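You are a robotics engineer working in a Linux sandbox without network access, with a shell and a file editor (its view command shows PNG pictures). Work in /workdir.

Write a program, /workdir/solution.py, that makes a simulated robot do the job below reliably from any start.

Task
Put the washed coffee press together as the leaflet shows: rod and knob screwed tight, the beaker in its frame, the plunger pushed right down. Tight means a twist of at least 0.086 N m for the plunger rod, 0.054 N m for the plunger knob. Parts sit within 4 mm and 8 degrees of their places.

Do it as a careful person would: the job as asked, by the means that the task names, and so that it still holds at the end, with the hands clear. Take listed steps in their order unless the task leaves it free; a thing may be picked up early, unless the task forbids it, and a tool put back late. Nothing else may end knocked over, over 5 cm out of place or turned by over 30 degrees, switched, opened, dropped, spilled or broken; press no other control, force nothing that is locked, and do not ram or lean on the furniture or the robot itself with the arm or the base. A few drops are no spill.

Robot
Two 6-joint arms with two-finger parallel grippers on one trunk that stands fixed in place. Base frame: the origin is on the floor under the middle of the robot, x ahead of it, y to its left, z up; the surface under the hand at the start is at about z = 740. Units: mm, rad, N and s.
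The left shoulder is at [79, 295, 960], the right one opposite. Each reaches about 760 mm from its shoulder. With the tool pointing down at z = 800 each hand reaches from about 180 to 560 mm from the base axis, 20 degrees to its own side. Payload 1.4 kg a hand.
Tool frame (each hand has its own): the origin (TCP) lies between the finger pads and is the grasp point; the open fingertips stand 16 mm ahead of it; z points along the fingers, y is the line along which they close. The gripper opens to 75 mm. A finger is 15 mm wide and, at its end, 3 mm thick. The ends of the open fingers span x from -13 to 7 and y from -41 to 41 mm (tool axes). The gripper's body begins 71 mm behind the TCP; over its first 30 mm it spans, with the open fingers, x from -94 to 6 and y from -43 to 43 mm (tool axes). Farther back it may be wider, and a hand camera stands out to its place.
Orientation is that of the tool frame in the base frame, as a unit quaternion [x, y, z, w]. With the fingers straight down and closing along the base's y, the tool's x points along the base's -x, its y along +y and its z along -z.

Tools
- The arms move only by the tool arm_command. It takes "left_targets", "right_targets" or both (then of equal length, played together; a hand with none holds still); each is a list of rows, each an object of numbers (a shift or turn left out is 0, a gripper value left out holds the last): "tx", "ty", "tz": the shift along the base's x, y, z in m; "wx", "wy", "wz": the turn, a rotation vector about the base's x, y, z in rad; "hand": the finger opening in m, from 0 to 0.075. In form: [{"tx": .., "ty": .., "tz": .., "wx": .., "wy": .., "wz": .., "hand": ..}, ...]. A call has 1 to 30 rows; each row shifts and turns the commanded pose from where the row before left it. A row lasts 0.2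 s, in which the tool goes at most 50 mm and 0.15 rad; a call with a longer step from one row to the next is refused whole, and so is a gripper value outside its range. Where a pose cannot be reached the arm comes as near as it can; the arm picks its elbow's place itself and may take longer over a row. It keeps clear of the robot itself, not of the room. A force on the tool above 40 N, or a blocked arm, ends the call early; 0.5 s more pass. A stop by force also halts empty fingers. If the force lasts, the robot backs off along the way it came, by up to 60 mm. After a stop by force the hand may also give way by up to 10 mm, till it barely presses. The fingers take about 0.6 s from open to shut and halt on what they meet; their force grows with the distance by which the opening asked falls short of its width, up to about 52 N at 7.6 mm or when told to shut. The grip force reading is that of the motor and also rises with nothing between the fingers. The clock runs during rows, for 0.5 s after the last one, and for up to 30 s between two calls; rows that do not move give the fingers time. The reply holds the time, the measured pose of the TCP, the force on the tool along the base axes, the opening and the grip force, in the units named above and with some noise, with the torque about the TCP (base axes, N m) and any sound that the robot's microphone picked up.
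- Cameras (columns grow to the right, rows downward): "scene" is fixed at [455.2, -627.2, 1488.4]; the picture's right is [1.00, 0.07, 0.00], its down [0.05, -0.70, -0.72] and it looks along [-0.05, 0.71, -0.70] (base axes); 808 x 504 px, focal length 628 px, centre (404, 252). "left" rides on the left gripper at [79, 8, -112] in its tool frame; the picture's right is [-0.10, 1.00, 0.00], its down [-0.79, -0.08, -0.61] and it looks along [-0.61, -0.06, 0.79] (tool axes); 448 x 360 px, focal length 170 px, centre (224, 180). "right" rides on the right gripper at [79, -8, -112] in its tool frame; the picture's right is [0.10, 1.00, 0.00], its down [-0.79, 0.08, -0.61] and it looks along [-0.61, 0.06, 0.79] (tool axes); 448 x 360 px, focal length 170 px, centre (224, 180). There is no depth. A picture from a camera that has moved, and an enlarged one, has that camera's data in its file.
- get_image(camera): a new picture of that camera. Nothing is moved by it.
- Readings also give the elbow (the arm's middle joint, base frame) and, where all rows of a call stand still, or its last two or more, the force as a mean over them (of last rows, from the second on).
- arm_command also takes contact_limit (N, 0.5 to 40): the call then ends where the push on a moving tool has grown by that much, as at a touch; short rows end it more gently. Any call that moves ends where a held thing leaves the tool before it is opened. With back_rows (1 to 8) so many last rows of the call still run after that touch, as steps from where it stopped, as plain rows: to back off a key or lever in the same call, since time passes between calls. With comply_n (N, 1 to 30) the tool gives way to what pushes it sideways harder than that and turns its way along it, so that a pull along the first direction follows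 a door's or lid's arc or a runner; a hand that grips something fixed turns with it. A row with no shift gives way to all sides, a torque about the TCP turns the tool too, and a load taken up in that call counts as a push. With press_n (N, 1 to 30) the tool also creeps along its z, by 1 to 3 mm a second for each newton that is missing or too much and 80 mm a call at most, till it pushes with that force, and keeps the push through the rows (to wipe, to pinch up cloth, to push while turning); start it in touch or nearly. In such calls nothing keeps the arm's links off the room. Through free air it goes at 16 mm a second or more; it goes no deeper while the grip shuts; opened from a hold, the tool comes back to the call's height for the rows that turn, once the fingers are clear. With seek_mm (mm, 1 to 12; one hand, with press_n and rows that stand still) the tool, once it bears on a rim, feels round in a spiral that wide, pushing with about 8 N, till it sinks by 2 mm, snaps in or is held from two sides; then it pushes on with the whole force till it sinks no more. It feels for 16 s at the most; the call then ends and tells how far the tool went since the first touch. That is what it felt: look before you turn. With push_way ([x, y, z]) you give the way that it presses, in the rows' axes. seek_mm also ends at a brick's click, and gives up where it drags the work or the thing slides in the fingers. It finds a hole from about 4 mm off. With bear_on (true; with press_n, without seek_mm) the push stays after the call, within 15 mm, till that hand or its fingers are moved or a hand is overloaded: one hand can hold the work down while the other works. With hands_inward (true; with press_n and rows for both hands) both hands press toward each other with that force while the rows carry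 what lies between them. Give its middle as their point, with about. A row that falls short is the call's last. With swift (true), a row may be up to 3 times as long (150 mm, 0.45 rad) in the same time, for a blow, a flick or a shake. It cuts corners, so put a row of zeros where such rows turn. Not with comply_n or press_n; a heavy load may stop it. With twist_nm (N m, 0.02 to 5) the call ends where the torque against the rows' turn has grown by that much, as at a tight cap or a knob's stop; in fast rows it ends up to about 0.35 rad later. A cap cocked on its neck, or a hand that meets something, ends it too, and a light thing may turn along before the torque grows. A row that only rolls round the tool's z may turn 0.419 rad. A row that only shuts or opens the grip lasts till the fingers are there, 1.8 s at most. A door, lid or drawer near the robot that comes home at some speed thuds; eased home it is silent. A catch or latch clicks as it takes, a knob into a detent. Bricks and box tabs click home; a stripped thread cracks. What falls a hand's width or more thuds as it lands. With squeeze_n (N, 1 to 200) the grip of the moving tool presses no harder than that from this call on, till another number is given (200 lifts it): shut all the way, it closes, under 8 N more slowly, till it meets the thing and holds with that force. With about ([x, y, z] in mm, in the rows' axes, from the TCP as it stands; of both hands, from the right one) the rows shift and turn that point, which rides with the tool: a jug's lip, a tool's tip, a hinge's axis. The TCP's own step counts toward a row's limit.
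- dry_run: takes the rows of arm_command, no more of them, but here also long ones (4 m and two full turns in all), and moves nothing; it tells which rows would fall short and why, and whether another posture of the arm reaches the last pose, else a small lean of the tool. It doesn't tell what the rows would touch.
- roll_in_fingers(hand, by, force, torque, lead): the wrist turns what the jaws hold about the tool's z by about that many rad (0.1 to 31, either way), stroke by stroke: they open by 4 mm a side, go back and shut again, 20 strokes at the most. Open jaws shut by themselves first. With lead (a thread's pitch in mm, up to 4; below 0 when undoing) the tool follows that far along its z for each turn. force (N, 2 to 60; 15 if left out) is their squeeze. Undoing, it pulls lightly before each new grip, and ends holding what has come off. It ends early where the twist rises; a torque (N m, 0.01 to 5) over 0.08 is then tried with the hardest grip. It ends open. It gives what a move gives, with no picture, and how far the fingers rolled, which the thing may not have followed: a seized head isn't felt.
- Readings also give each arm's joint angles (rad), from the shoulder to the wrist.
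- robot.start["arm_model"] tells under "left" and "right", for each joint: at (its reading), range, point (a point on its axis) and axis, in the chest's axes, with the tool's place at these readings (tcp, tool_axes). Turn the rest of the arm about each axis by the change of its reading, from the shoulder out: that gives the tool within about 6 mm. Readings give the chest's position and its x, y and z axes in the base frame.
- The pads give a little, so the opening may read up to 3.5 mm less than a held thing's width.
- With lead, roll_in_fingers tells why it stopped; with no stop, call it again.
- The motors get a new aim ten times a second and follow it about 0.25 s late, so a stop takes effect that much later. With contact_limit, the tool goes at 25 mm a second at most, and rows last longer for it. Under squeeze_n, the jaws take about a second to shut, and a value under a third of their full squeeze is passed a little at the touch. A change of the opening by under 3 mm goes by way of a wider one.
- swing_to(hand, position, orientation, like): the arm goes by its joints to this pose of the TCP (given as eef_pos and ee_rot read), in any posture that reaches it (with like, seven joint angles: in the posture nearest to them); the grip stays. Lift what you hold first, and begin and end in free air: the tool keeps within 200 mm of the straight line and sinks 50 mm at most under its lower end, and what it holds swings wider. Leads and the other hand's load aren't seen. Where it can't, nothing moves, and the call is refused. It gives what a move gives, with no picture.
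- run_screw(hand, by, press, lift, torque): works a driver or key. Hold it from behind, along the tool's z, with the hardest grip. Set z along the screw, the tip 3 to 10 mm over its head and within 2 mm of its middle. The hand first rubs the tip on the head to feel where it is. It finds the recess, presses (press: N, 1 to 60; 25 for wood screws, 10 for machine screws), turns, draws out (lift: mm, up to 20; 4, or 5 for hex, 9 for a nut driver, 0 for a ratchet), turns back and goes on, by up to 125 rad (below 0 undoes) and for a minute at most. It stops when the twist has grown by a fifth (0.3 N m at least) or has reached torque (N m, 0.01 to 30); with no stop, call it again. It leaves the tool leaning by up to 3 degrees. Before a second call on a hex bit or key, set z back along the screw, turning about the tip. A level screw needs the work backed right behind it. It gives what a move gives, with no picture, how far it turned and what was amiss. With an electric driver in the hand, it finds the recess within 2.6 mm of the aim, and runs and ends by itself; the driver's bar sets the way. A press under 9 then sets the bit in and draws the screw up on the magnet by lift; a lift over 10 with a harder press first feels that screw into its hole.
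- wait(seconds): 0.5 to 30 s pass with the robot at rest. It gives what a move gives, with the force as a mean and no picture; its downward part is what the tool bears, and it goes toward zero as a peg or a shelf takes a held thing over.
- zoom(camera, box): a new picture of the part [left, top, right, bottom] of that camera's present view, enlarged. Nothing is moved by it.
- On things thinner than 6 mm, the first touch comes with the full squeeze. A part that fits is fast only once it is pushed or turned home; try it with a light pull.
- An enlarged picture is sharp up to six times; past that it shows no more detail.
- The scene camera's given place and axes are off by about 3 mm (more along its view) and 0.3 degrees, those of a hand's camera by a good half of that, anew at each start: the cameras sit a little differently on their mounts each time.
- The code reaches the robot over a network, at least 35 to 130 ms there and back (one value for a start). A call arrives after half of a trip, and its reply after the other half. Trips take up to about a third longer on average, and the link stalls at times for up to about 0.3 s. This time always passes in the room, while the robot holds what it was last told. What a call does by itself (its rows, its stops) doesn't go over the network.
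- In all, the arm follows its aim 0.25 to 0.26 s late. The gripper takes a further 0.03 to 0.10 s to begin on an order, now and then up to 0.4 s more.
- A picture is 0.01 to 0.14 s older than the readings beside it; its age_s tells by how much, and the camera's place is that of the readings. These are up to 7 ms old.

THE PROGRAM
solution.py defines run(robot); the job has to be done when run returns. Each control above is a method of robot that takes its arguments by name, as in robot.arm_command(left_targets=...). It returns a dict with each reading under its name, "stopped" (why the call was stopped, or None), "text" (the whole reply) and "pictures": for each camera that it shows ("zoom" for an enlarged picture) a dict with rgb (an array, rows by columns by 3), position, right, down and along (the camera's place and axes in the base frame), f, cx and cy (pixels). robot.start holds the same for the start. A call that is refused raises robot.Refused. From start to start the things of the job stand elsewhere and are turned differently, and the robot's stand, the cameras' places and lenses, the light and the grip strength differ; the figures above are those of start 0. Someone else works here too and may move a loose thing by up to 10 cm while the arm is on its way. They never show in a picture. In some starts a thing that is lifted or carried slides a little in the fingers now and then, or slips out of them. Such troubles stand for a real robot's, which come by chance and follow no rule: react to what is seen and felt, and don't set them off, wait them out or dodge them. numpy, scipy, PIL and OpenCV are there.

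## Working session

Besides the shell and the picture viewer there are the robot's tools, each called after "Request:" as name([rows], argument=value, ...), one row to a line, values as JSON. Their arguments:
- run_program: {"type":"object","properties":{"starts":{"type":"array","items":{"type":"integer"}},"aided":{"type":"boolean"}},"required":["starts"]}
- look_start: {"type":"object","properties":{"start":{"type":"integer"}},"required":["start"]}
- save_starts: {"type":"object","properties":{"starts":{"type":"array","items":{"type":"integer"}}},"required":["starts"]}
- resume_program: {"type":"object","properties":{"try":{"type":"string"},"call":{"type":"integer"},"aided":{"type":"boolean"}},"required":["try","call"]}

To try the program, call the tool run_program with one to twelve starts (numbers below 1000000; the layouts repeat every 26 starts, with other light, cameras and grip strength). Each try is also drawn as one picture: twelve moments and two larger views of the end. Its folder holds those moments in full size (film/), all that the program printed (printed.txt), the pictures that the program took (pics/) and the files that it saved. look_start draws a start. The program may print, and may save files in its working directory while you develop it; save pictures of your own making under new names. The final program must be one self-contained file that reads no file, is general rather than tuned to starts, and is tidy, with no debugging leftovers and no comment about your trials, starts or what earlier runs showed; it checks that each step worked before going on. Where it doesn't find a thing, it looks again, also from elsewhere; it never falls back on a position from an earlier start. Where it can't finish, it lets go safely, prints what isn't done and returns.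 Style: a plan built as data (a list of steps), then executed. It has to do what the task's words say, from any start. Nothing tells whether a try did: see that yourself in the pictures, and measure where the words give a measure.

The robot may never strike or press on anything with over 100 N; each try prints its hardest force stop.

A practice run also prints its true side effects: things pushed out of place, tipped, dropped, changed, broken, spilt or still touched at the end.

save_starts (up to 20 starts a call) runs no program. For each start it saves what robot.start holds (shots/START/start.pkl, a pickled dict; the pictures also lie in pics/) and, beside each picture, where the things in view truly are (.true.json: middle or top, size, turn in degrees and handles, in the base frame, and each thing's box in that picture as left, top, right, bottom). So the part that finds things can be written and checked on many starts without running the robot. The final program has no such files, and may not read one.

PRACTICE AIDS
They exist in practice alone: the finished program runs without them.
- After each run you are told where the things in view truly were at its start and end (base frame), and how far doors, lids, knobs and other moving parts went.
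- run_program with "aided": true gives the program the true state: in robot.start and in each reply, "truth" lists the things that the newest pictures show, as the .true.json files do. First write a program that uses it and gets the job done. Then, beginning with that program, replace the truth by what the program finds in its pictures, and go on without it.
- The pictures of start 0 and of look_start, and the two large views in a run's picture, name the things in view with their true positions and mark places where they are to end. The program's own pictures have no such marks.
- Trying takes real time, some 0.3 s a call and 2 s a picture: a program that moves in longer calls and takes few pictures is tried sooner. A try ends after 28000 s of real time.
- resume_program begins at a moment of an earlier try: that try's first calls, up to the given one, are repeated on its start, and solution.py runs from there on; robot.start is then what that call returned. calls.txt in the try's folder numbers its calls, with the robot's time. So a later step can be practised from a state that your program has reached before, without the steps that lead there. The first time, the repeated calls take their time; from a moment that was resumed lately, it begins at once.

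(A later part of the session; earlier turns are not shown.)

View /workdir/tmp/a.png

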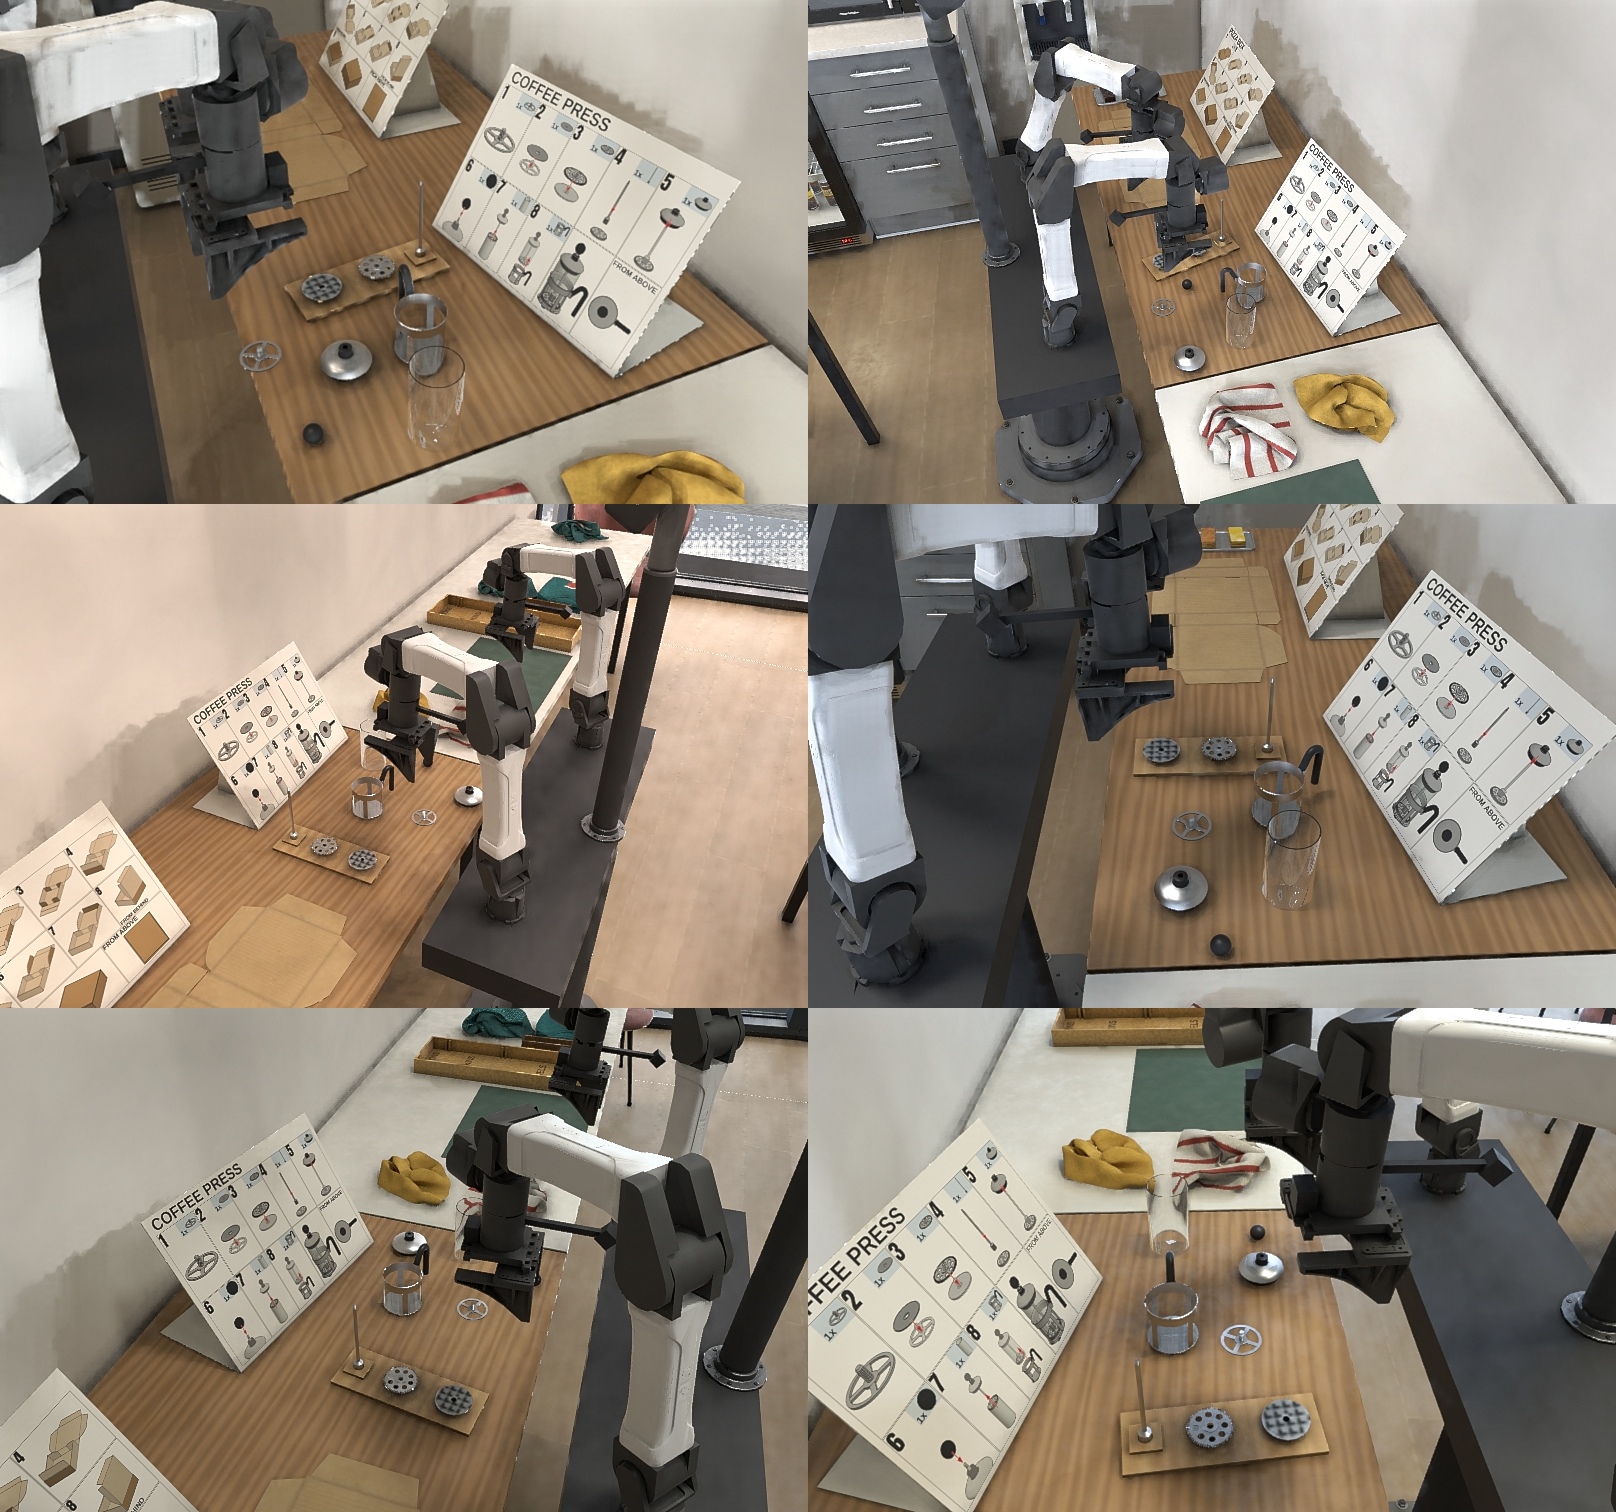

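View /workdir/tmp/b.png

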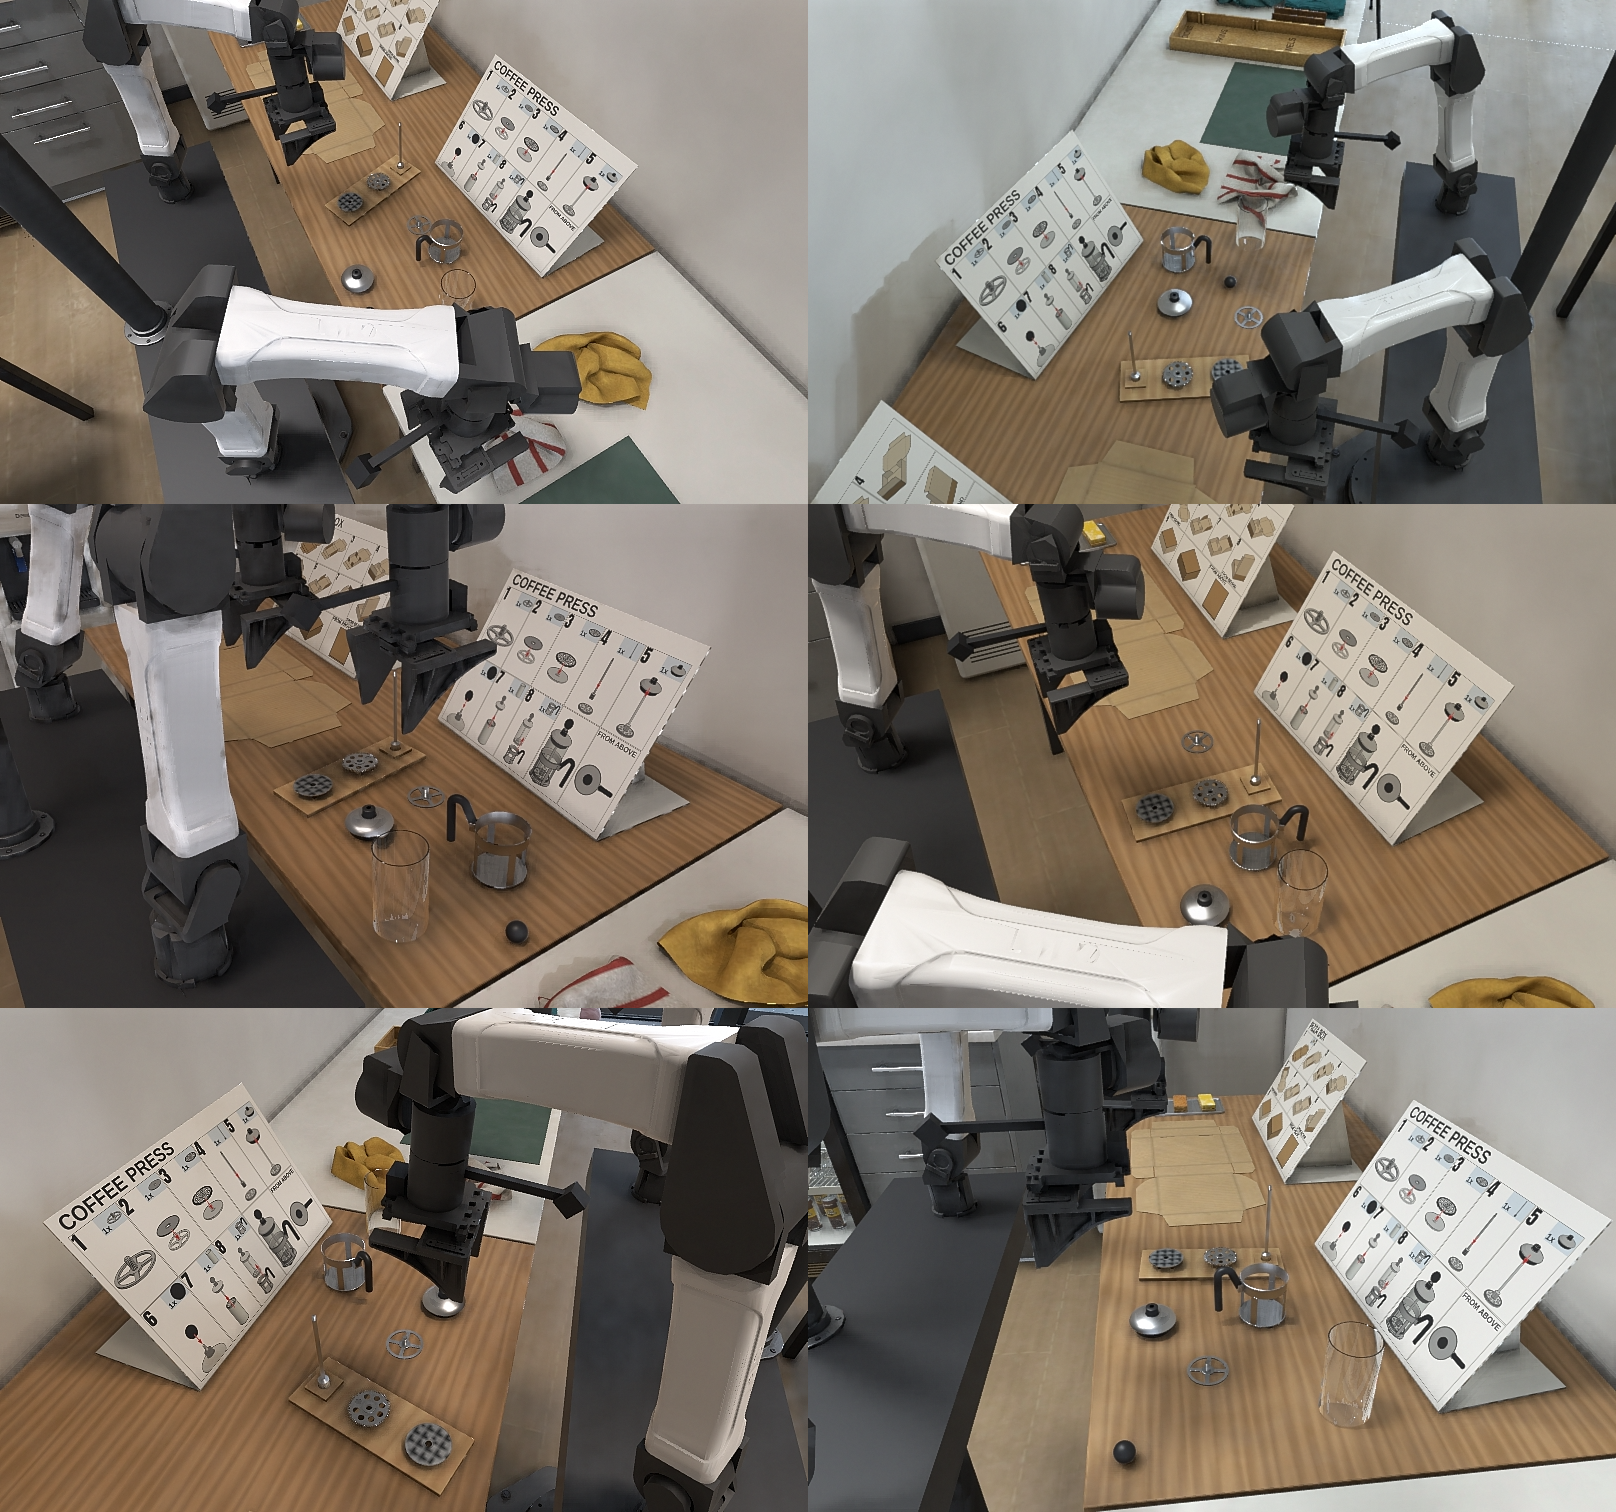

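```bash
cd /workdir; cat > solution.py <<'EOF'
import os, numpy as np, time
def run(robot):
    print(os.getcwd(), os.listdir('.'), os.path.exists('/workdir/tmp'))
    def show(r, tag):
        print(tag, r['clock'], r['right_eef_pos'], r['right_ee_rot'], r['right_wrist_force'], r['right_moment'], r['right_opening'], r['stopped'], list(r.get('pictures',{}).keys()))
    show(robot.start,'start')
    t=time.time()
    r=robot.arm_command(right_targets=[{}]); show(r,'zero'); print(r['text']); print(r.keys())
    r=robot.arm_command(right_targets=[{}]); show(r,'zero')
    r=robot.arm_command(right_targets=[{'tx':0.025,'tz':-0.025}]*4); show(r,'100,-100')
    r=robot.arm_command(right_targets=[{}]); show(r,'zero')
    for k in range(6):
        r=robot.arm_command(right_targets=[{'tx':0.001}]); show(r,'+1x')
    for k in range(8):
        r=robot.arm_command(right_targets=[{'tx':-0.001}]); show(r,'-1x')
    for k in range(6):
        r=robot.arm_command(right_targets=[{'ty':0.002}]); show(r,'+2y')
    for k in range(8):
        r=robot.arm_command(right_targets=[{'ty':-0.002}]); show(r,'-2y')
    for k in range(6):
        r=robot.arm_command(right_targets=[{'tz':0.002}]); show(r,'+2z')
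    for k in range(8):
        r=robot.arm_command(right_targets=[{'tz':-0.002}]); show(r,'-2z')
    print(time.time()-t)
    r=robot.get_image(camera='right'); print(r.keys(), r['text'])
    r=robot.dry_run(right_targets=[{'tx':0.3}]); print(r.keys(), r['text'])
    r=robot.wait(seconds=1); print(r.keys(), r['text'])
    print(time.time()-t)
EOF
```

```text
(no output)
```

Request:
run_program(starts=[4])

```text
start 4: the program ran to its end; ended at 38 s after 49 calls; force stops 0; side effects: none; picture: runs/003_start4/film.png
truly, at the start (base frame, mm): cross plate middle [367.0, -20.0, 749.0], turned -124.0 degrees; mesh disc middle [320.0, 136.0, 759.0], turned -90.0 degrees; spring plate middle [415.0, 135.0, 760.0], turned -90.0 degrees; press lid middle [350.0, -143.0, 759.0], turned -54.0 degrees; glass beaker middle [491.0, -142.0, 799.0], turned 106.0 degrees; press frame middle [513.0, 12.0, 793.0], turned 31.0 degrees; plunger rod middle [495.0, 135.0, 822.0], turned 180.0 degrees; plunger knob middle [397.0, -231.0, 752.0], turned -162.0 degrees; drying board middle [400.0, 135.0, 749.0], turned -90.0 degrees; pizza box lid flap middle [435.0, 378.0, 741.0], turned to 0.0 degrees (shut 90.0, open 0.0); tea towel middle [387.0, -407.0, 757.0]
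truly, at the end (base frame, mm): cross plate middle [367.0, -20.0, 749.0], turned -124.0 degrees; mesh disc middle [320.0, 136.0, 759.0], turned -90.0 degrees; spring plate middle [415.0, 135.0, 760.0], turned -90.0 degrees; press lid middle [350.0, -143.0, 759.0], turned -54.0 degrees; glass beaker middle [491.0, -142.0, 799.0], turned 106.0 degrees; press frame middle [513.0, 12.0, 793.0], turned 31.0 degrees; plunger rod middle [495.0, 135.0, 822.0], turned 180.0 degrees; plunger knob middle [397.0, -231.0, 752.0], turned -162.0 degrees; drying board middle [400.0, 135.0, 749.0], turned -90.0 degrees; tea towel middle [387.0, -407.0, 757.0]; leaflet middle [740.0, 48.0, 873.0], turned -79.0 degrees; pizza box lid flap middle [435.0, 378.0, 741.0], turned to 0.0 degrees (shut 90.0, open 0.0)
truly, parts that move: pizza box lid flap turns from 90 (shut) to 0 (open) degrees: 0 at the start, 0 to 0 on the way, 0 at the end
 -81.2, 897.9] [-0.006, 1.0, -0.01, -0.008] [-2.1, 0.3, -3.3] [0.05, -0.1, -0.07] 74.8 None []
-2z 30.6 [355.8, -81.2, 897.9] [-0.006, 1.0, -0.01, -0.008] [-0.7, 1.2, -2.2] [0.03, -0.04, -0.09] 74.8 None []
-2z 31.4 [356.0, -81.1, 897.9] [-0.006, 1.0, -0.009, -0.008] [1.8, 2.2, -1.0] [-0.01, -0.02, -0.1] 74.8 None []
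-2z 32.1 [356.2, -81.1, 897.9] [-0.006, 1.0, -0.009, -0.007] [3.4, 2.5, -0.6] [-0.03, 0.04, -0.08] 74.8 None []
-2z 32.9 [356.2, -81.0, 897.9] [-0.006, 1.0, -0.009, -0.007] [3.2, 3.3, 0.1] [-0.06, 0.06, -0.09] 74.8 None []
-2z 33.7 [357.0, -80.4, 897.8] [-0.006, 1.0, -0.008, -0.005] [3.0, 2.5, 0.9] [-0.05, 0.04, -0.07] 74.8 None []
-2z 34.4 [358.6, -79.8, 897.1] [-0.006, 1.0, -0.005, -0.002] [5.0, 4.3, 1.8] [-0.05, 0.02, -0.06] 74.8 None []
-2z 35.2 [357.8, -80.1, 895.3] [-0.006, 1.0, -0.006, -0.003] [4.2, 4.5, 1.8] [-0.05, 0.05, -0.11] 74.8 None []
-2z 36.0 [357.5, -80.5, 893.7] [-0.006, 1.0, -0.006, -0.003] [5.0, 4.3, 2.2] [-0.04, 0.04, -0.07] 74.8 None []
24.645375728607178
dict_keys(['stopped', 'text', 'taken', 'pictures']) taken
dict_keys(['stopped', 'text', 'right hand would fall short', 'pictures']) right hand would fall short: row 1 (row 1: joint 4 at its end (1 is at the shoulder); short by 188.0 mm and 0.0 rad; no clear posture reaches the last pose from here)
dict_keys(['stopped', 'text', 'clock', 'left_eef_pos', 'left_ee_rot', 'left_wrist_force', 'left_mean force', 'left_moment', 'left_opening', 'left_grasp_force', 'left_joint angles', 'left_elbow', 'right_eef_pos', 'right_ee_rot', 'right_wrist_force', 'right_mean force', 'right_moment', 'right_opening', 'right_grasp_force', 'right_joint angles', 'right_elbow', 'chest position', 'chest axes', 'pictures']) clock: 37.7
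left_eef_pos: [245.7, 114.4, 1031.6]
left_ee_rot: [0.008, 1.0, -0.009, -0.002]
left_wrist_force: [0.2, 0.3, 0.3]
left_mean force: [0.05, 0.33, -0.12]
left_moment: [-0.05, -0.04, 0.01]
left_opening: 74.8
left_grasp_force: 0.1
left_joint angles: [0.672, 0.099, 0.0, 1.515, 1.518, 1.555, 0.656]
left_elbow: [97.6, 272.6, 1224.4]
right_eef_pos: [357.8, -80.5, 893.5]
right_ee_rot: [-0.006, 1.0, -0.005, -0.003]
right_wrist_force: [4.3, 2.9, 0.8]
right_mean force: [4.73, 3.79, 1.47]
right_moment: [-0.03, 0.06, -0.08]
right_opening: 74.8
right_grasp_force: 0.0
right_joint angles: [0.574, 0.567, 0.0, 1.442, 1.145, 1.578, 0.562]
right_elbow: [196.7, -212.9, 1181.4]
chest position: [0.0, -0.1, 960.0]
chest axes: [[1.0, 0.0, 0.0], [0.0, 1.0, 0.0], [0.0, 0.0, 1.0]]
26.25296711921692
```

```bash
cd /workdir; cut -c1-200 runs/003_start4/printed.txt | head -75; ls runs/003_start4
```

```text
/workdir/runs/003_start4 ['.link', 'solution.py', 'printed.txt', 'pics'] True
start 0.0 [260.2, -77.9, 997.3] [-0.01, 1.0, -0.003, 0.001] [-0.2, -0.3, 0.0] [0.01, 0.01, 0.0] 74.8 None ['scene', 'right', 'left']
zero 0.8 [260.1, -77.8, 997.2] [-0.01, 1.0, -0.003, 0.001] [-1.1, 0.9, 1.0] [-0.04, 0.01, -0.01] 74.8 None []
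clock: 0.8
left_eef_pos: [245.7, 114.4, 1031.6]
left_ee_rot: [0.008, 1.0, -0.009, -0.002]
left_wrist_force: [-0.5, 0.2, -0.4]
left_mean force: [-0.03, -0.11, -0.21]
left_moment: [0.01, 0.01, 0.01]
left_opening: 74.8
left_grasp_force: 0.0
left_joint angles: [0.672, 0.099, 0.0, 1.515, 1.518, 1.555, 0.656]
left_elbow: [97.6, 272.6, 1224.4]
right_eef_pos: [260.1, -77.8, 997.2]
right_ee_rot: [-0.01, 1.0, -0.003, 0.001]
right_wrist_force: [-1.1, 0.9, 1.0]
right_mean force: [-0.2, 0.35, -0.17]
right_moment: [-0.04, 0.01, -0.01]
right_opening: 74.8
right_grasp_force: 0.1
right_joint angles: [0.742, 0.229, 0.0, 1.501, 1.414, 1.576, 0.721]
right_elbow: [115.8, -242.7, 1217.7]
right joints allow a turn about the tool's z of: [1.222, -2.967]
chest position: [0.0, -0.1, 960.0]
chest axes: [[1.0, 0.0, 0.0], [0.0, 1.0, 0.0], [0.0, 0.0, 1.0]]
dict_keys(['stopped', 'text', 'clock', 'left_eef_pos', 'left_ee_rot', 'left_wrist_force', 'left_mean force', 'left_moment', 'left_opening', 'left_grasp_force', 'left_joint angles', 'left_elbow', 'righ
zero 1.6 [260.1, -77.8, 997.2] [-0.01, 1.0, -0.003, 0.001] [0.3, 0.9, -0.1] [-0.02, -0.02, -0.02] 74.8 None []
100,-100 2.9 [351.0, -81.0, 897.9] [-0.001, 1.0, -0.011, -0.011] [-6.8, -4.1, -3.1] [0.0, 0.1, -0.06] 74.8 None []
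zero 3.7 [353.9, -79.5, 898.9] [-0.005, 1.0, -0.007, -0.004] [-7.1, -3.8, -1.3] [-0.03, 0.01, -0.05] 74.8 None []
+1x 4.4 [354.8, -79.3, 899.4] [-0.005, 1.0, -0.006, -0.003] [-7.7, -3.3, -1.9] [-0.02, 0.05, -0.06] 74.8 None []
+1x 5.2 [356.8, -78.3, 900.8] [-0.006, 1.0, -0.004, -0.001] [-8.1, -4.1, -1.7] [-0.04, 0.03, -0.06] 74.8 None []
+1x 6.0 [357.5, -78.5, 901.0] [-0.006, 1.0, -0.004, 0.0] [-8.2, -3.8, -1.1] [-0.03, 0.0, -0.1] 74.8 None []
+1x 6.8 [360.6, -77.2, 900.9] [-0.006, 1.0, -0.003, 0.002] [-7.1, -3.8, -1.9] [-0.03, 0.02, -0.07] 74.8 None []
+1x 7.6 [360.8, -77.3, 901.0] [-0.006, 1.0, -0.003, 0.002] [-7.2, -3.2, -1.4] [0.02, -0.01, -0.07] 74.8 None []
+1x 8.4 [361.3, -78.0, 901.2] [-0.006, 1.0, -0.003, 0.003] [-8.7, -3.7, -2.1] [-0.03, 0.0, -0.11] 74.8 None []
-1x 9.2 [361.4, -78.0, 901.2] [-0.006, 1.0, -0.003, 0.003] [-6.7, -4.4, -1.8] [-0.02, 0.01, -0.09] 74.8 None []
-1x 10.0 [361.4, -77.9, 901.2] [-0.006, 1.0, -0.003, 0.003] [-3.4, -2.3, -0.1] [-0.02, 0.05, -0.08] 74.8 None []
-1x 10.8 [361.4, -77.9, 901.2] [-0.006, 1.0, -0.003, 0.003] [-2.9, -1.0, -0.1] [0.01, 0.03, -0.05] 74.8 None []
-1x 11.5 [361.5, -78.0, 901.2] [-0.006, 1.0, -0.003, 0.003] [0.4, 0.4, 1.0] [-0.02, 0.02, -0.05] 74.8 None []
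-1x 12.3 [361.4, -77.9, 901.2] [-0.006, 1.0, -0.003, 0.003] [1.5, 0.8, 1.7] [-0.07, 0.03, -0.07] 74.8 None []
-1x 13.0 [361.4, -77.7, 901.2] [-0.006, 1.0, -0.002, 0.003] [2.2, 1.8, 1.4] [-0.07, 0.06, -0.04] 74.8 None []
-1x 13.8 [361.2, -77.3, 900.8] [-0.007, 1.0, -0.003, 0.003] [2.5, 3.3, 2.1] [-0.05, 0.03, -0.04] 74.8 None []
-1x 14.6 [361.0, -77.2, 900.7] [-0.007, 1.0, -0.003, 0.003] [4.3, 2.6, 1.7] [-0.06, 0.04, -0.03] 74.8 None []
+2y 15.3 [360.2, -76.8, 900.7] [-0.008, 1.0, -0.003, 0.003] [2.5, 1.1, 1.8] [-0.06, 0.03, -0.04] 74.8 None []
+2y 16.1 [360.0, -76.5, 900.6] [-0.009, 1.0, -0.002, 0.003] [2.5, 0.8, 0.8] [-0.04, 0.03, 0.0] 74.8 None []
+2y 16.9 [359.3, -75.4, 900.3] [-0.009, 1.0, -0.003, 0.003] [-0.2, -1.5, 0.4] [-0.04, 0.05, 0.03] 74.8 None []
+2y 17.6 [358.3, -73.8, 900.3] [-0.012, 1.0, -0.003, 0.003] [-1.4, -2.1, -0.4] [-0.06, 0.08, 0.02] 74.8 None []
+2y 18.4 [357.9, -73.3, 900.3] [-0.013, 1.0, -0.003, 0.003] [-5.7, -5.1, -0.9] [-0.01, 0.02, 0.07] 74.8 None []
+2y 19.1 [356.6, -71.7, 899.5] [-0.014, 1.0, -0.003, 0.002] [-6.8, -5.9, -1.6] [0.0, -0.02, 0.09] 74.8 None []
-2y 19.9 [356.9, -71.6, 899.6] [-0.014, 1.0, -0.003, 0.002] [-6.5, -4.3, -2.0] [0.0, -0.01, 0.07] 74.8 None []
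-2y 20.7 [357.2, -72.0, 899.8] [-0.013, 1.0, -0.003, 0.002] [-3.7, -2.7, 0.1] [-0.02, 0.03, 0.06] 74.8 None []
-2y 21.4 [357.6, -72.5, 899.8] [-0.013, 1.0, -0.003, 0.002] [-1.8, -2.2, -0.6] [-0.03, 0.03, 0.02] 74.8 None []
-2y 22.2 [358.1, -73.1, 899.9] [-0.012, 1.0, -0.003, 0.002] [-0.8, -0.1, 0.8] [-0.07, 0.02, -0.03] 74.8 None []
-2y 23.0 [358.1, -73.2, 899.8] [-0.011, 1.0, -0.003, 0.003] [1.4, 2.3, 1.9] [-0.05, 0.05, 0.02] 74.8 None []
-2y 23.7 [358.4, -73.6, 899.8] [-0.011, 1.0, -0.003, 0.002] [2.8, 3.3, 1.1] [-0.04, 0.08, -0.06] 74.8 None []
-2y 24.5 [359.7, -75.8, 899.3] [-0.008, 1.0, -0.003, 0.002] [4.5, 4.1, 3.0] [0.0, 0.06, -0.07] 74.8 None []
-2y 25.3 [358.1, -79.0, 896.9] [-0.006, 1.0, -0.006, -0.003] [6.1, 3.8, 2.2] [-0.05, 0.08, -0.1] 74.8 None []
+2z 26.0 [358.2, -79.1, 896.9] [-0.006, 1.0, -0.006, -0.003] [3.8, 2.4, 0.0] [-0.02, 0.04, -0.11] 74.8 None []
+2z 26.8 [358.2, -79.2, 896.9] [-0.006, 1.0, -0.006, -0.003] [2.3, 2.5, -0.2] [0.02, 0.0, -0.08] 74.8 None []
+2z 27.6 [358.0, -79.3, 897.1] [-0.006, 1.0, -0.006, -0.003] [1.4, 1.3, -0.4] [0.03, -0.02, -0.09] 74.8 None []
+2z 28.3 [357.8, -79.7, 897.3] [-0.006, 1.0, -0.007, -0.003] [-1.5, 0.5, -1.5] [0.05, -0.01, -0.05] 74.8 None []
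+2z 29.1 [356.7, -80.7, 897.7] [-0.006, 1.0, -0.008, -0.006] [-0.1, -0.4, -2.7] [0.02, -0.09, -0.09] 74.8 None []
+2z 29.9 [355.7, -81.2, 897.9] [-0.006, 1.0, -0.01, -0.008] [-2.1, 0.3, -3.3] [0.05, -0.1, -0.07] 74.8 None []
-2z 30.6 [355.8, -81.2, 897.9] [-0.006, 1.0, -0.01, -0.008] [-0.7, 1.2, -2.2] [0.03, -0.04, -0.09] 74.8 None []
-2z 31.4 [356.0, -81.1, 897.9] [-0.006, 1.0, -0.009, -0.008] [1.8, 2.2, -1.0] [-0.01, -0.02, -0.1] 74.8 None []
-2z 32.1 [356.2, -81.1, 897.9] [-0.006, 1.0, -0.009, -0.007] [3.4, 2.5, -0.6] [-0.03, 0.04, -0.08] 74.8 None []
-2z 32.9 [356.2, -81.0, 897.9] [-0.006, 1.0, -0.009, -0.007] [3.2, 3.3, 0.1] [-0.06, 0.06, -0.09] 74.8 None []
-2z 33.7 [357.0, -80.4, 897.8] [-0.006, 1.0, -0.008, -0.005] [3.0, 2.5, 0.9] [-0.05, 0.04, -0.07] 74.8 None []
-2z 34.4 [358.6, -79.8, 897.1] [-0.006, 1.0, -0.005, -0.002] [5.0, 4.3, 1.8] [-0.05, 0.02, -0.06] 74.8 None []
-2z 35.2 [357.8, -80.1, 895.3] [-0.006, 1.0, -0.006, -0.003] [4.2, 4.5, 1.8] [-0.05, 0.05, -0.11] 74.8 None []
-2z 36.0 [357.5, -80.5, 893.7] [-0.006, 1.0, -0.006, -0.003] [5.0, 4.3, 2.2] [-0.04, 0.04, -0.07] 74.8 None []
24.645375728607178
dict_keys(['stopped', 'text', 'taken', 'pictures']) taken
dict_keys(['stopped', 'text', 'right hand would fall short', 'pictures']) right hand would fall short: row 1 (row 1: joint 4 at its end (1 is at the shoulder); short by 188.0 mm and 0.0 rad; no clear 
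dict_keys(['stopped', 'text', 'clock', 'left_eef_pos', 'left_ee_rot', 'left_wrist_force', 'left_mean force', 'left_moment', 'left_opening', 'left_grasp_force', 'left_joint angles', 'left_elbow', 'righ
calls.txt
film
film.png
pics
printed.txt
solution.py
```

```bash
mkdir -p /workdir/dev; cd /workdir; cat > dev/lib.py <<'EOF'
import numpy as np, pickle
from scipy.spatial.transform import Rotation as Rot
np.set_printoptions(precision=3, suppress=True, linewidth=170)
J=[0,1,3,4,5,6]
def rv(v): return Rot.from_rotvec(v).as_matrix()
def lg(R): return Rot.from_matrix(R).as_rotvec()
def tf(R,p):
    T=np.eye(4); T[:3,:3]=R; T[:3,3]=p; return T
class Kin:
    def __init__(s,start,side):
        m=start['arm_model'][side]
        s.at=np.array(m['at'])[J]; s.rng=np.array(m['range'])[J]
        s.pt=np.array(m['point'])[J]+[0,0,960.]
        ax=np.array(m['axis'])[J]; s.ax=ax/np.linalg.norm(ax,axis=1)[:,None]
        s.T0=tf(Rot.from_matrix(np.array(m['tool_axes']).T).as_matrix(),np.array(m['tcp'])+[0,0,960.])
    def fk(s,q,jac=False):
        T=np.eye(4); A=[];P=[]
        for i in range(6):
            A.append(T[:3,:3]@s.ax[i]); P.append(T[:3,:3]@s.pt[i]+T[:3,3])
            R=rv(s.ax[i]*(q[i]-s.at[i])); T=T@tf(R,s.pt[i]-R@s.pt[i])
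        T=T@s.T0
        if not jac: return T
        A=np.array(A);P=np.array(P)
        return T,np.vstack([np.cross(A,T[:3,3]-P).T,A.T])
    def ik(s,T,q):
        q=np.array(q,float)
        for _ in range(60):
            C,Jm=s.fk(q,True)
            e=np.r_[T[:3,3]-C[:3,3],200*lg(T[:3,:3]@C[:3,:3].T)]
            if np.linalg.norm(e)<1e-3: break
            Jm=Jm*np.array([1,1,1,200,200,200.])[:,None]
            d=np.linalg.solve(Jm.T@Jm+4*np.eye(6),Jm.T@e)
            q=np.clip(q+d*min(1,0.4/np.abs(d).max()),s.rng[:,0],s.rng[:,1])
        return q,np.linalg.norm(e)
def pose(r,side): return tf(Rot.from_quat(r[side+'_ee_rot']).as_matrix(),r[side+'_eef_pos'])
def joints(r,side): return np.array(r[side+'_joint angles'])[J]
def row(A,B,**k):
    d=(B[:3,3]-A[:3,3])/1000; w=lg(B[:3,:3]@A[:3,:3].T)
    return dict(tx=d[0],ty=d[1],tz=d[2],wx=w[0],wy=w[1],wz=w[2],**k)
def between(A,B,mm=30,rad=0.12):
    w=lg(B[:3,:3]@A[:3,:3].T); d=B[:3,3]-A[:3,3]
    n=max(1,int(np.ceil(max(np.linalg.norm(d)/mm,np.linalg.norm(w)/rad))))
    return [tf(rv(w*k/n)@A[:3,:3],A[:3,3]+d*k/n) for k in range(1,n+1)]
DOWN=np.diag([-1.,1,-1])
def tool(p,yaw=0,tilt=0):
    return tf(rv([0,0,yaw])@rv([0,-tilt,0])@DOWN,p)
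class Arm:
    def __init__(s,robot,side,log):
        s.robot=robot; s.side=side; s.k=Kin(robot.start,side); s.r=robot.start; s.cmd=pose(s.r,side); s.log=log
    def play(s,poses,tag='',hand=None,**kw):
        for i in range(0,len(poses),30):
            rows=[]
            for P in poses[i:i+30]:
                rows.append({k:float(v) for k,v in row(s.cmd,P).items()}); s.cmd=P
                if hand is not None: rows[-1]['hand']=hand/1000
            s.r=s.robot.arm_command(**{s.side+'_targets':rows},**kw)
            s.log.append(dict(tag=tag,side=s.side,cmd=s.cmd,r=s.r))
            if s.r['stopped']: print('STOPPED',tag,s.r['stopped']); break
        return s.r
    def go(s,T,tag='',mm=30,**kw): return s.play(between(s.cmd,T,mm),tag,**kw)
    @property
    def T(s): return pose(s.r,s.side)
    @property
    def q(s): return joints(s.r,s.side)
EOF
cat > solution.py <<'EOF'
import sys; sys.path.insert(0,'/workdir/dev')
from lib import *
def run(robot):
    log=[]
    a=Arm(robot,'right',log)
    a.go(tool([380,-120,920]),'go')
    q0,_=a.k.ik(a.cmd,a.q)
    for j in range(6):
        for d in [0.01,0.02,0.03,0.04,0.05,0.06,0.03,0.0,-0.01,-0.02,-0.03,-0.04,-0.05,-0.06,-0.03,0]:
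            q=q0.copy(); q[j]+=d
            a.play([a.k.fk(q)]*2,f'j{j}')
    for amp,n,hold in [(0.04,20,1),(0.04,14,2),(0.03,20,1),(0.06,28,1)]:
      for rep in range(4):
        q1=q0+np.random.uniform(-.05,.05,6)
        a.go(a.k.fk(q1),'pre')
        P=[]
        for i in range(n):
            P+=[a.k.fk(q1+amp*(1-i/n)*(-1)**i*np.array([1,1,-1,-1,1,1])*0.7)]*hold
        a.play(P+[a.k.fk(q1)]*2,f'dither {amp} {n} {hold}')
    pickle.dump((robot.start,log),open('log.pkl','wb'))
EOF
```

```text
(no output)
```

Request:
run_program(starts=[3])

```text
start 3: the program ran to its end; ended at 201 s after 129 calls; force stops 0; side effects: none; picture: runs/004_start3/film.png
truly, at the start (base frame, mm): cross plate middle [355.0, 7.0, 749.0], turned 165.0 degrees; mesh disc middle [407.0, 212.0, 759.0], turned -90.0 degrees; spring plate middle [502.0, 212.0, 760.0], turned -90.0 degrees; press lid middle [285.0, -102.0, 759.0], turned 25.0 degrees; glass beaker middle [564.0, -132.0, 799.0], turned -16.0 degrees; press frame middle [478.0, 22.0, 793.0], turned -114.0 degrees; plunger rod middle [582.0, 213.0, 822.0], turned -180.0 degrees; plunger knob middle [435.0, -187.0, 752.0], turned -163.0 degrees; tea towel middle [386.0, -407.0, 757.0]; drying board middle [487.0, 212.0, 749.0], turned -90.0 degrees; pizza box lid flap middle [435.0, 377.0, 741.0], turned to 0.0 degrees (shut 90.0, open 0.0); pizza box right lid wing middle [326.0, 487.0, 741.0], turned to 0.0 degrees (shut 90.0, open 0.0); yellow napkin middle [627.0, -411.0, 755.0]; pizza box lid middle [435.0, 491.0, 741.0], turned to 0.0 degrees (shut 90.0, open 0.0)
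truly, at the end (base frame, mm): cross plate middle [355.0, 7.0, 749.0], turned 165.0 degrees; mesh disc middle [407.0, 212.0, 759.0], turned -90.0 degrees; spring plate middle [502.0, 212.0, 760.0], turned -90.0 degrees; press lid middle [285.0, -102.0, 759.0], turned 25.0 degrees; glass beaker middle [564.0, -132.0, 799.0], turned -16.0 degrees; press frame middle [478.0, 22.0, 793.0], turned -114.0 degrees; plunger rod middle [582.0, 213.0, 822.0], turned -180.0 degrees; plunger knob middle [435.0, -187.0, 752.0], turned -163.0 degrees; tea towel middle [386.0, -407.0, 757.0]; drying board middle [487.0, 212.0, 749.0], turned -90.0 degrees; pizza box lid flap middle [435.0, 377.0, 741.0], turned to 0.0 degrees (shut 90.0, open 0.0); yellow napkin middle [627.0, -411.0, 755.0]; pizza box right lid wing middle [326.0, 487.0, 741.0], turned to 0.0 degrees (shut 90.0, open 0.0); leaflet middle [775.0, 10.0, 873.0], turned -89.0 degrees; pizza box lid middle [435.0, 491.0, 741.0], turned to 0.0 degrees (shut 90.0, open 0.0)
truly, parts that move: pizza box lid flap turns from 90 (shut) to 0 (open) degrees: 0 at the start, 0 to 0 on the way, 0 at the end; pizza box right lid wing turns from 90 (shut) to 0 (open) degrees: 0 at the start, 0 to 0 on the way, 0 at the end; pizza box lid turns from 90 (shut) to 0 (open) degrees: 0 at the start, 0 to 0 on the way, 0 at the end
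```

```bash
cd /workdir; python3 - <<'EOF'
import sys; sys.path.insert(0,'dev')
from lib import *
st,log=pickle.load(open('runs/004_start3/log.pkl','rb'))
k=Kin(st,'right')
for i,e in enumerate(log):
    q=joints(e['r'],'right'); qc,_=k.ik(e['cmd'],q); T=pose(e['r'],'right')
    F=k.fk(q); qm,_=k.ik(T,q)
    _,Jm=k.fk(q,True)
    tau=Jm[:3].T@np.array(e['r']['right_wrist_force'])/1000+Jm[3:].T@np.array(e['r']['right_moment'])
    if e['tag'][0]=='j':
        j=int(e['tag'][1]); 
        if i%16==1: print('\nj',j,end=': ')
        print('%.0f/%.2f'%((qc-q)[j]*1000,tau[j]),end=' ')
    else: print(e['tag'],((qc-q)*1000).round(0),(T[:3,3]-e['cmd'][:3,3]).round(1),(F[:3,3]-T[:3,3]).round(1),tau.round(2))
EOF
```

```text
go [  5.  21. -25.  -1.   9.  28.] [-5.5 -4.5  2.1] [0.3 0.2 0.1] [-0.11  1.29  2.7   1.81  0.21 -0.25]

j 0: 8/-0.16 10/-0.23 9/-0.41 9/-0.01 10/-0.24 8/0.03 -7/0.64 -7/0.65 -8/0.79 -8/0.62 -7/0.13 -9/0.65 -8/0.67 -8/0.49 7/-0.19 7/-0.14 
j 1: 24/0.16 19/0.65 23/0.46 18/0.86 23/0.69 15/1.23 -13/1.23 -36/1.21 -27/0.91 -27/0.72 -30/0.39 -31/0.75 -30/0.93 -28/0.94 -0/0.82 21/0.16 
j 2: 0/1.10 10/-0.16 13/-0.76 17/-0.08 16/-0.54 16/-0.80 -13/1.89 -13/2.71 -20/1.89 -23/2.50 -19/2.48 -18/2.02 -19/2.03 -14/1.94 15/-0.90 8/-0.48 
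j 3: 7/0.56 7/0.72 17/-0.73 11/0.74 5/0.88 12/0.18 -15/0.94 -20/0.44 -21/0.84 -14/0.15 -17/0.61 -24/0.95 -21/0.81 -21/0.95 9/-0.06 10/0.40 
j 4: 15/-0.16 13/0.01 20/-0.16 18/0.02 17/-0.01 17/-0.10 -10/0.22 -16/0.12 -15/0.02 -13/0.20 -12/-0.04 -14/0.18 -11/0.12 -21/0.15 5/-0.06 16/-0.05 
j 5: 17/-0.09 16/-0.13 23/-0.13 19/-0.10 17/-0.15 23/-0.12 -5/-0.04 -14/0.08 -12/0.02 -8/0.13 -16/0.06 -14/0.15 -12/0.07 -9/0.04 14/-0.06 17/-0.08 pre [-12.  23.  16. -16.  -2. -24.] [-0.8  5.3 12.1] [ 0.  -0.1 -0.2] [ 0.26 -1.08 -0.56  0.26 -0.27  0.13]
dither 0.04 20 1 [-3.  7. 11. -0. -2. -6.] [2.1 2.2 4.6] [0.4 0.1 0. ] [ 0.12 -0.49 -0.07  0.27 -0.1   0.05]
pre [  3.  -1. -16.  16.  24.  26.] [-1.7  1.3 -3.7] [-0.1 -0.1 -0.2] [ 0.1   1.03  1.95  1.16  0.04 -0.21]
dither 0.04 20 1 [-3.  1.  0.  4.  5.  3.] [-0.1  1.6  0.2] [-0.   0.5  0.1] [-0.06 -0.92 -1.18 -0.54 -0.03  0.01]
pre [ -4. -31.  15.   6. -26. -19.] [ 4.6 -0.3 -8.7] [0.2 0.3 0.4] [-0.03 -0.64 -2.21 -1.76 -0.15  0.29]
dither 0.04 20 1 [ -2. -21.   8.   2.  -7.  -7.] [ 1.6  0.5 -6.1] [0.  0.2 0.4] [-0.14 -0.   -0.59 -0.62  0.07  0.08]
pre [ -5.  23. -20.   8.  28. -12.] [-5.2  5.6  3.5] [ 0.3 -0.2 -0.1] [ 0.24  0.77  2.57  1.94 -0.12 -0.06]
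dither 0.04 20 1 [-4.  5. -3.  4.  6. -5.] [-0.2  2.3  0.9] [-0.5  0.3 -0.2] [-0.25  0.28  0.52  0.27  0.08 -0.  ]
pre [  1. -28. -17.  15. -24. -14.] [  0.3  -4.1 -14.8] [0.3 0.2 0.4] [ 0.31  0.94  0.7  -0.04 -0.01  0.11]
dither 0.04 14 2 [ 1. -5.  1. -1.  0. -2.] [-0.2 -0.6 -1.8] [0.2 0.2 0.4] [-0.29 -0.18 -0.68 -0.57  0.05  0.02]
pre [ 7. 19.  5.  1. 21. 10.] [2.  2.1 8.4] [ 0.  -0.7 -0.3] [-0.04 -0.51 -0.02  0.36 -0.   -0.13]
dither 0.04 14 2 [ 0. -9.  1. -2. -0. -2.] [-0.3 -0.4 -2.7] [0.  0.2 0.1] [ 0.04  0.25 -0.32 -0.51  0.04 -0.01]
pre [ -0. -30.  22. -28.  11. -12.] [-3.   1.1 -4.3] [0.2 0.2 0.2] [-0.28 -1.07 -2.59 -1.75 -0.05  0.22]
dither 0.04 14 2 [-0. -8.  1. -4.  1.  2.] [-0.7 -0.7 -2.4] [-0.4  0.4  0.2] [ 0.27  0.18 -0.05 -0.2  -0.12  0.02]
pre [ -8. -14. -17. -14. -23.  21.] [-6.9 -5.  -9.8] [-0.  -0.1  0.3] [ 0.39  1.29  1.72  0.9   0.04 -0.13]
dither 0.04 14 2 [-1. -9.  0. -3.  1.  0.] [-0.9  0.2 -2.6] [-0.1 -0.2 -0.7] [ 0.06  0.84  0.85  0.26  0.07 -0.05]
pre [  9.  18.  12.   4.  20. -16.] [5.2 3.3 9.5] [-0.4 -0.4 -0.2] [-0.25 -0.5  -0.42 -0.11 -0.11  0.09]
dither 0.03 20 1 [ 1. 13.  7.  3.  8. -9.] [2.5 2.9 5.7] [ 0.1 -0.2  0.5] [-0.03 -0.26  0.18  0.34 -0.04 -0.  ]
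pre [  9.   6.  -3.  21. -28.  13.] [ 8.1 -5.5  0.1] [-0.4 -0.1 -0.1] [-0.51 -0.21 -0.25 -0.14  0.34 -0.13]
dither 0.03 20 1 [ 2.  6. -3.  9. -9.  6.] [ 2.3 -1.4  1. ] [ 0.1 -0.1 -0. ] [-0.08 -0.07 -0.12 -0.06  0.1  -0.03]
pre [11. 17.  9. -7. 24.  9.] [1.6 1.2 8.3] [ 0.2 -0.4 -0.1] [-0.05 -0.76 -0.77 -0.16 -0.13  0.  ]
dither 0.03 20 1 [ 2. 14.  5. -6. 10.  6.] [0.4 1.  6.2] [-0.1  0.1 -0.1] [ 0.23 -0.21  0.37  0.56 -0.12 -0.06]
pre [ -4. -15. -17.  17.  -4. -17.] [-1.2  1.2 -9.5] [ 0.4  0.  -0.3] [-0.21  0.36  0.19 -0.16  0.08  0.08]
dither 0.03 20 1 [ -3. -11.  -3.   7.  -4.  -9.] [ 0.4  0.8 -5. ] [-0.   0.2  0.1] [ 0.21  0.43  0.41  0.05 -0.11  0.05]
pre [ -8.  -6.  20. -11. -15.  13.] [1.9 0.4 2.2] [-0.1  0.2  0.2] [ 0.1  -0.49 -1.31 -0.95  0.    0.03]
dither 0.06 28 1 [ 1. -6. -2.  1. -1. -1.] [-0.2 -0.5 -2.3] [ 0.  -0.2 -0.2] [ 0.11  0.31  0.29  0.05 -0.01  0.05]
pre [  5.  12.  22. -24. -20.  12.] [ 3.1 -4.6  9. ] [ 0.  -0.2  0.2] [ 0.09 -0.71 -0.67 -0.07 -0.   -0.05]
dither 0.06 28 1 [ 0.  3.  1.  0. -3. -0.] [ 1.  -0.4  1.4] [-0.4  0.1 -0.2] [-0.05 -0.31 -0.7  -0.43  0.01  0.04]
pre [ -6.  -2. -17.  11.  24. -13.] [-4.5  5.1 -4.2] [-0.1  0.2  0.1] [ 0.58  0.79  1.45  0.85 -0.25  0.02]
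dither 0.06 28 1 [ 1. -2. -5.  2.  3. -1.] [-0.7 -0.3 -1.6] [-0.1  0.2 -0. ] [-0.12 -0.04 -0.3  -0.25  0.04  0.06]
pre [ -8.   4.   7.  14. -15. -19.] [4.8 3.1 2.5] [-0.2  0.4 -0.3] [ 0.19  0.15  0.1  -0.06 -0.02  0.1 ]
dither 0.06 28 1 [ 1.  1. -2. -2. -1. -0.] [-0.2 -1.1  0.2] [-0.2  0.2 -0.1] [ 0.21  0.01  0.13  0.11 -0.08  0.02]
```

```bash
cd /workdir; cat >> dev/lib.py <<'EOF'
def things(r): return {t['name']:t for t in (r['truth']['things'] if isinstance(r['truth'],dict) else r['truth']) }
def proj(c,P):
    d=np.asarray(P,float)-c['position']
    z=d@np.array(c['along'])
    return np.stack([c['cx']+c['f']*(d@np.array(c['right']))/z,c['cy']+c['f']*(d@np.array(c['down']))/z],-1)
EOF
cat > solution.py <<'EOF'
import sys; sys.path.insert(0,'/workdir/dev')
from lib import *
def run(robot):
    log=[]; shots=[]
    print(type(robot.start['truth']), str(robot.start['truth'])[:300])
    th=things(robot.start)
    a=Arm(robot,'right',log); b=Arm(robot,'left',log)
    b.go(tool([250,330,1000]))
    def shot(side,box=None):
        r=robot.zoom(camera=side,box=box) if box else robot.get_image(camera=side)
        shots.append(r); return list(r['pictures'].values())[0]
    c=np.array(th['cross plate']['centre'])
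    a.go(tool([c[0],c[1],930],0.5)); a.go(tool([c[0],c[1],800],0.5))
    p=shot('right'); print(p['rgb'].shape)
    z=shot('right',[124,80,324,240]); print(z['rgb'].shape, z['f'])
    z=shot('right',[174,110,274,200]); print(z['rgb'].shape, z['f'])
    print(shots[-1]['truth'])
    a.go(tool([c[0],c[1],930],0.5))
    a.go(tool([330,-200,930],0.3))
    c=np.array(th['mesh disc']['centre'])
    b.go(tool([c[0],c[1],930],-0.6)); b.go(tool([c[0],c[1],785],-0.6))
    shot('left'); shot('left',[124,80,324,240]);  shot('left',[174,130,274,220])
    b.go(tool([c[0],c[1],930],-0.6))
    shot('left')
    pickle.dump((robot.start,log,shots),open('log.pkl','wb'))
EOF
```

```text
(no output)
```

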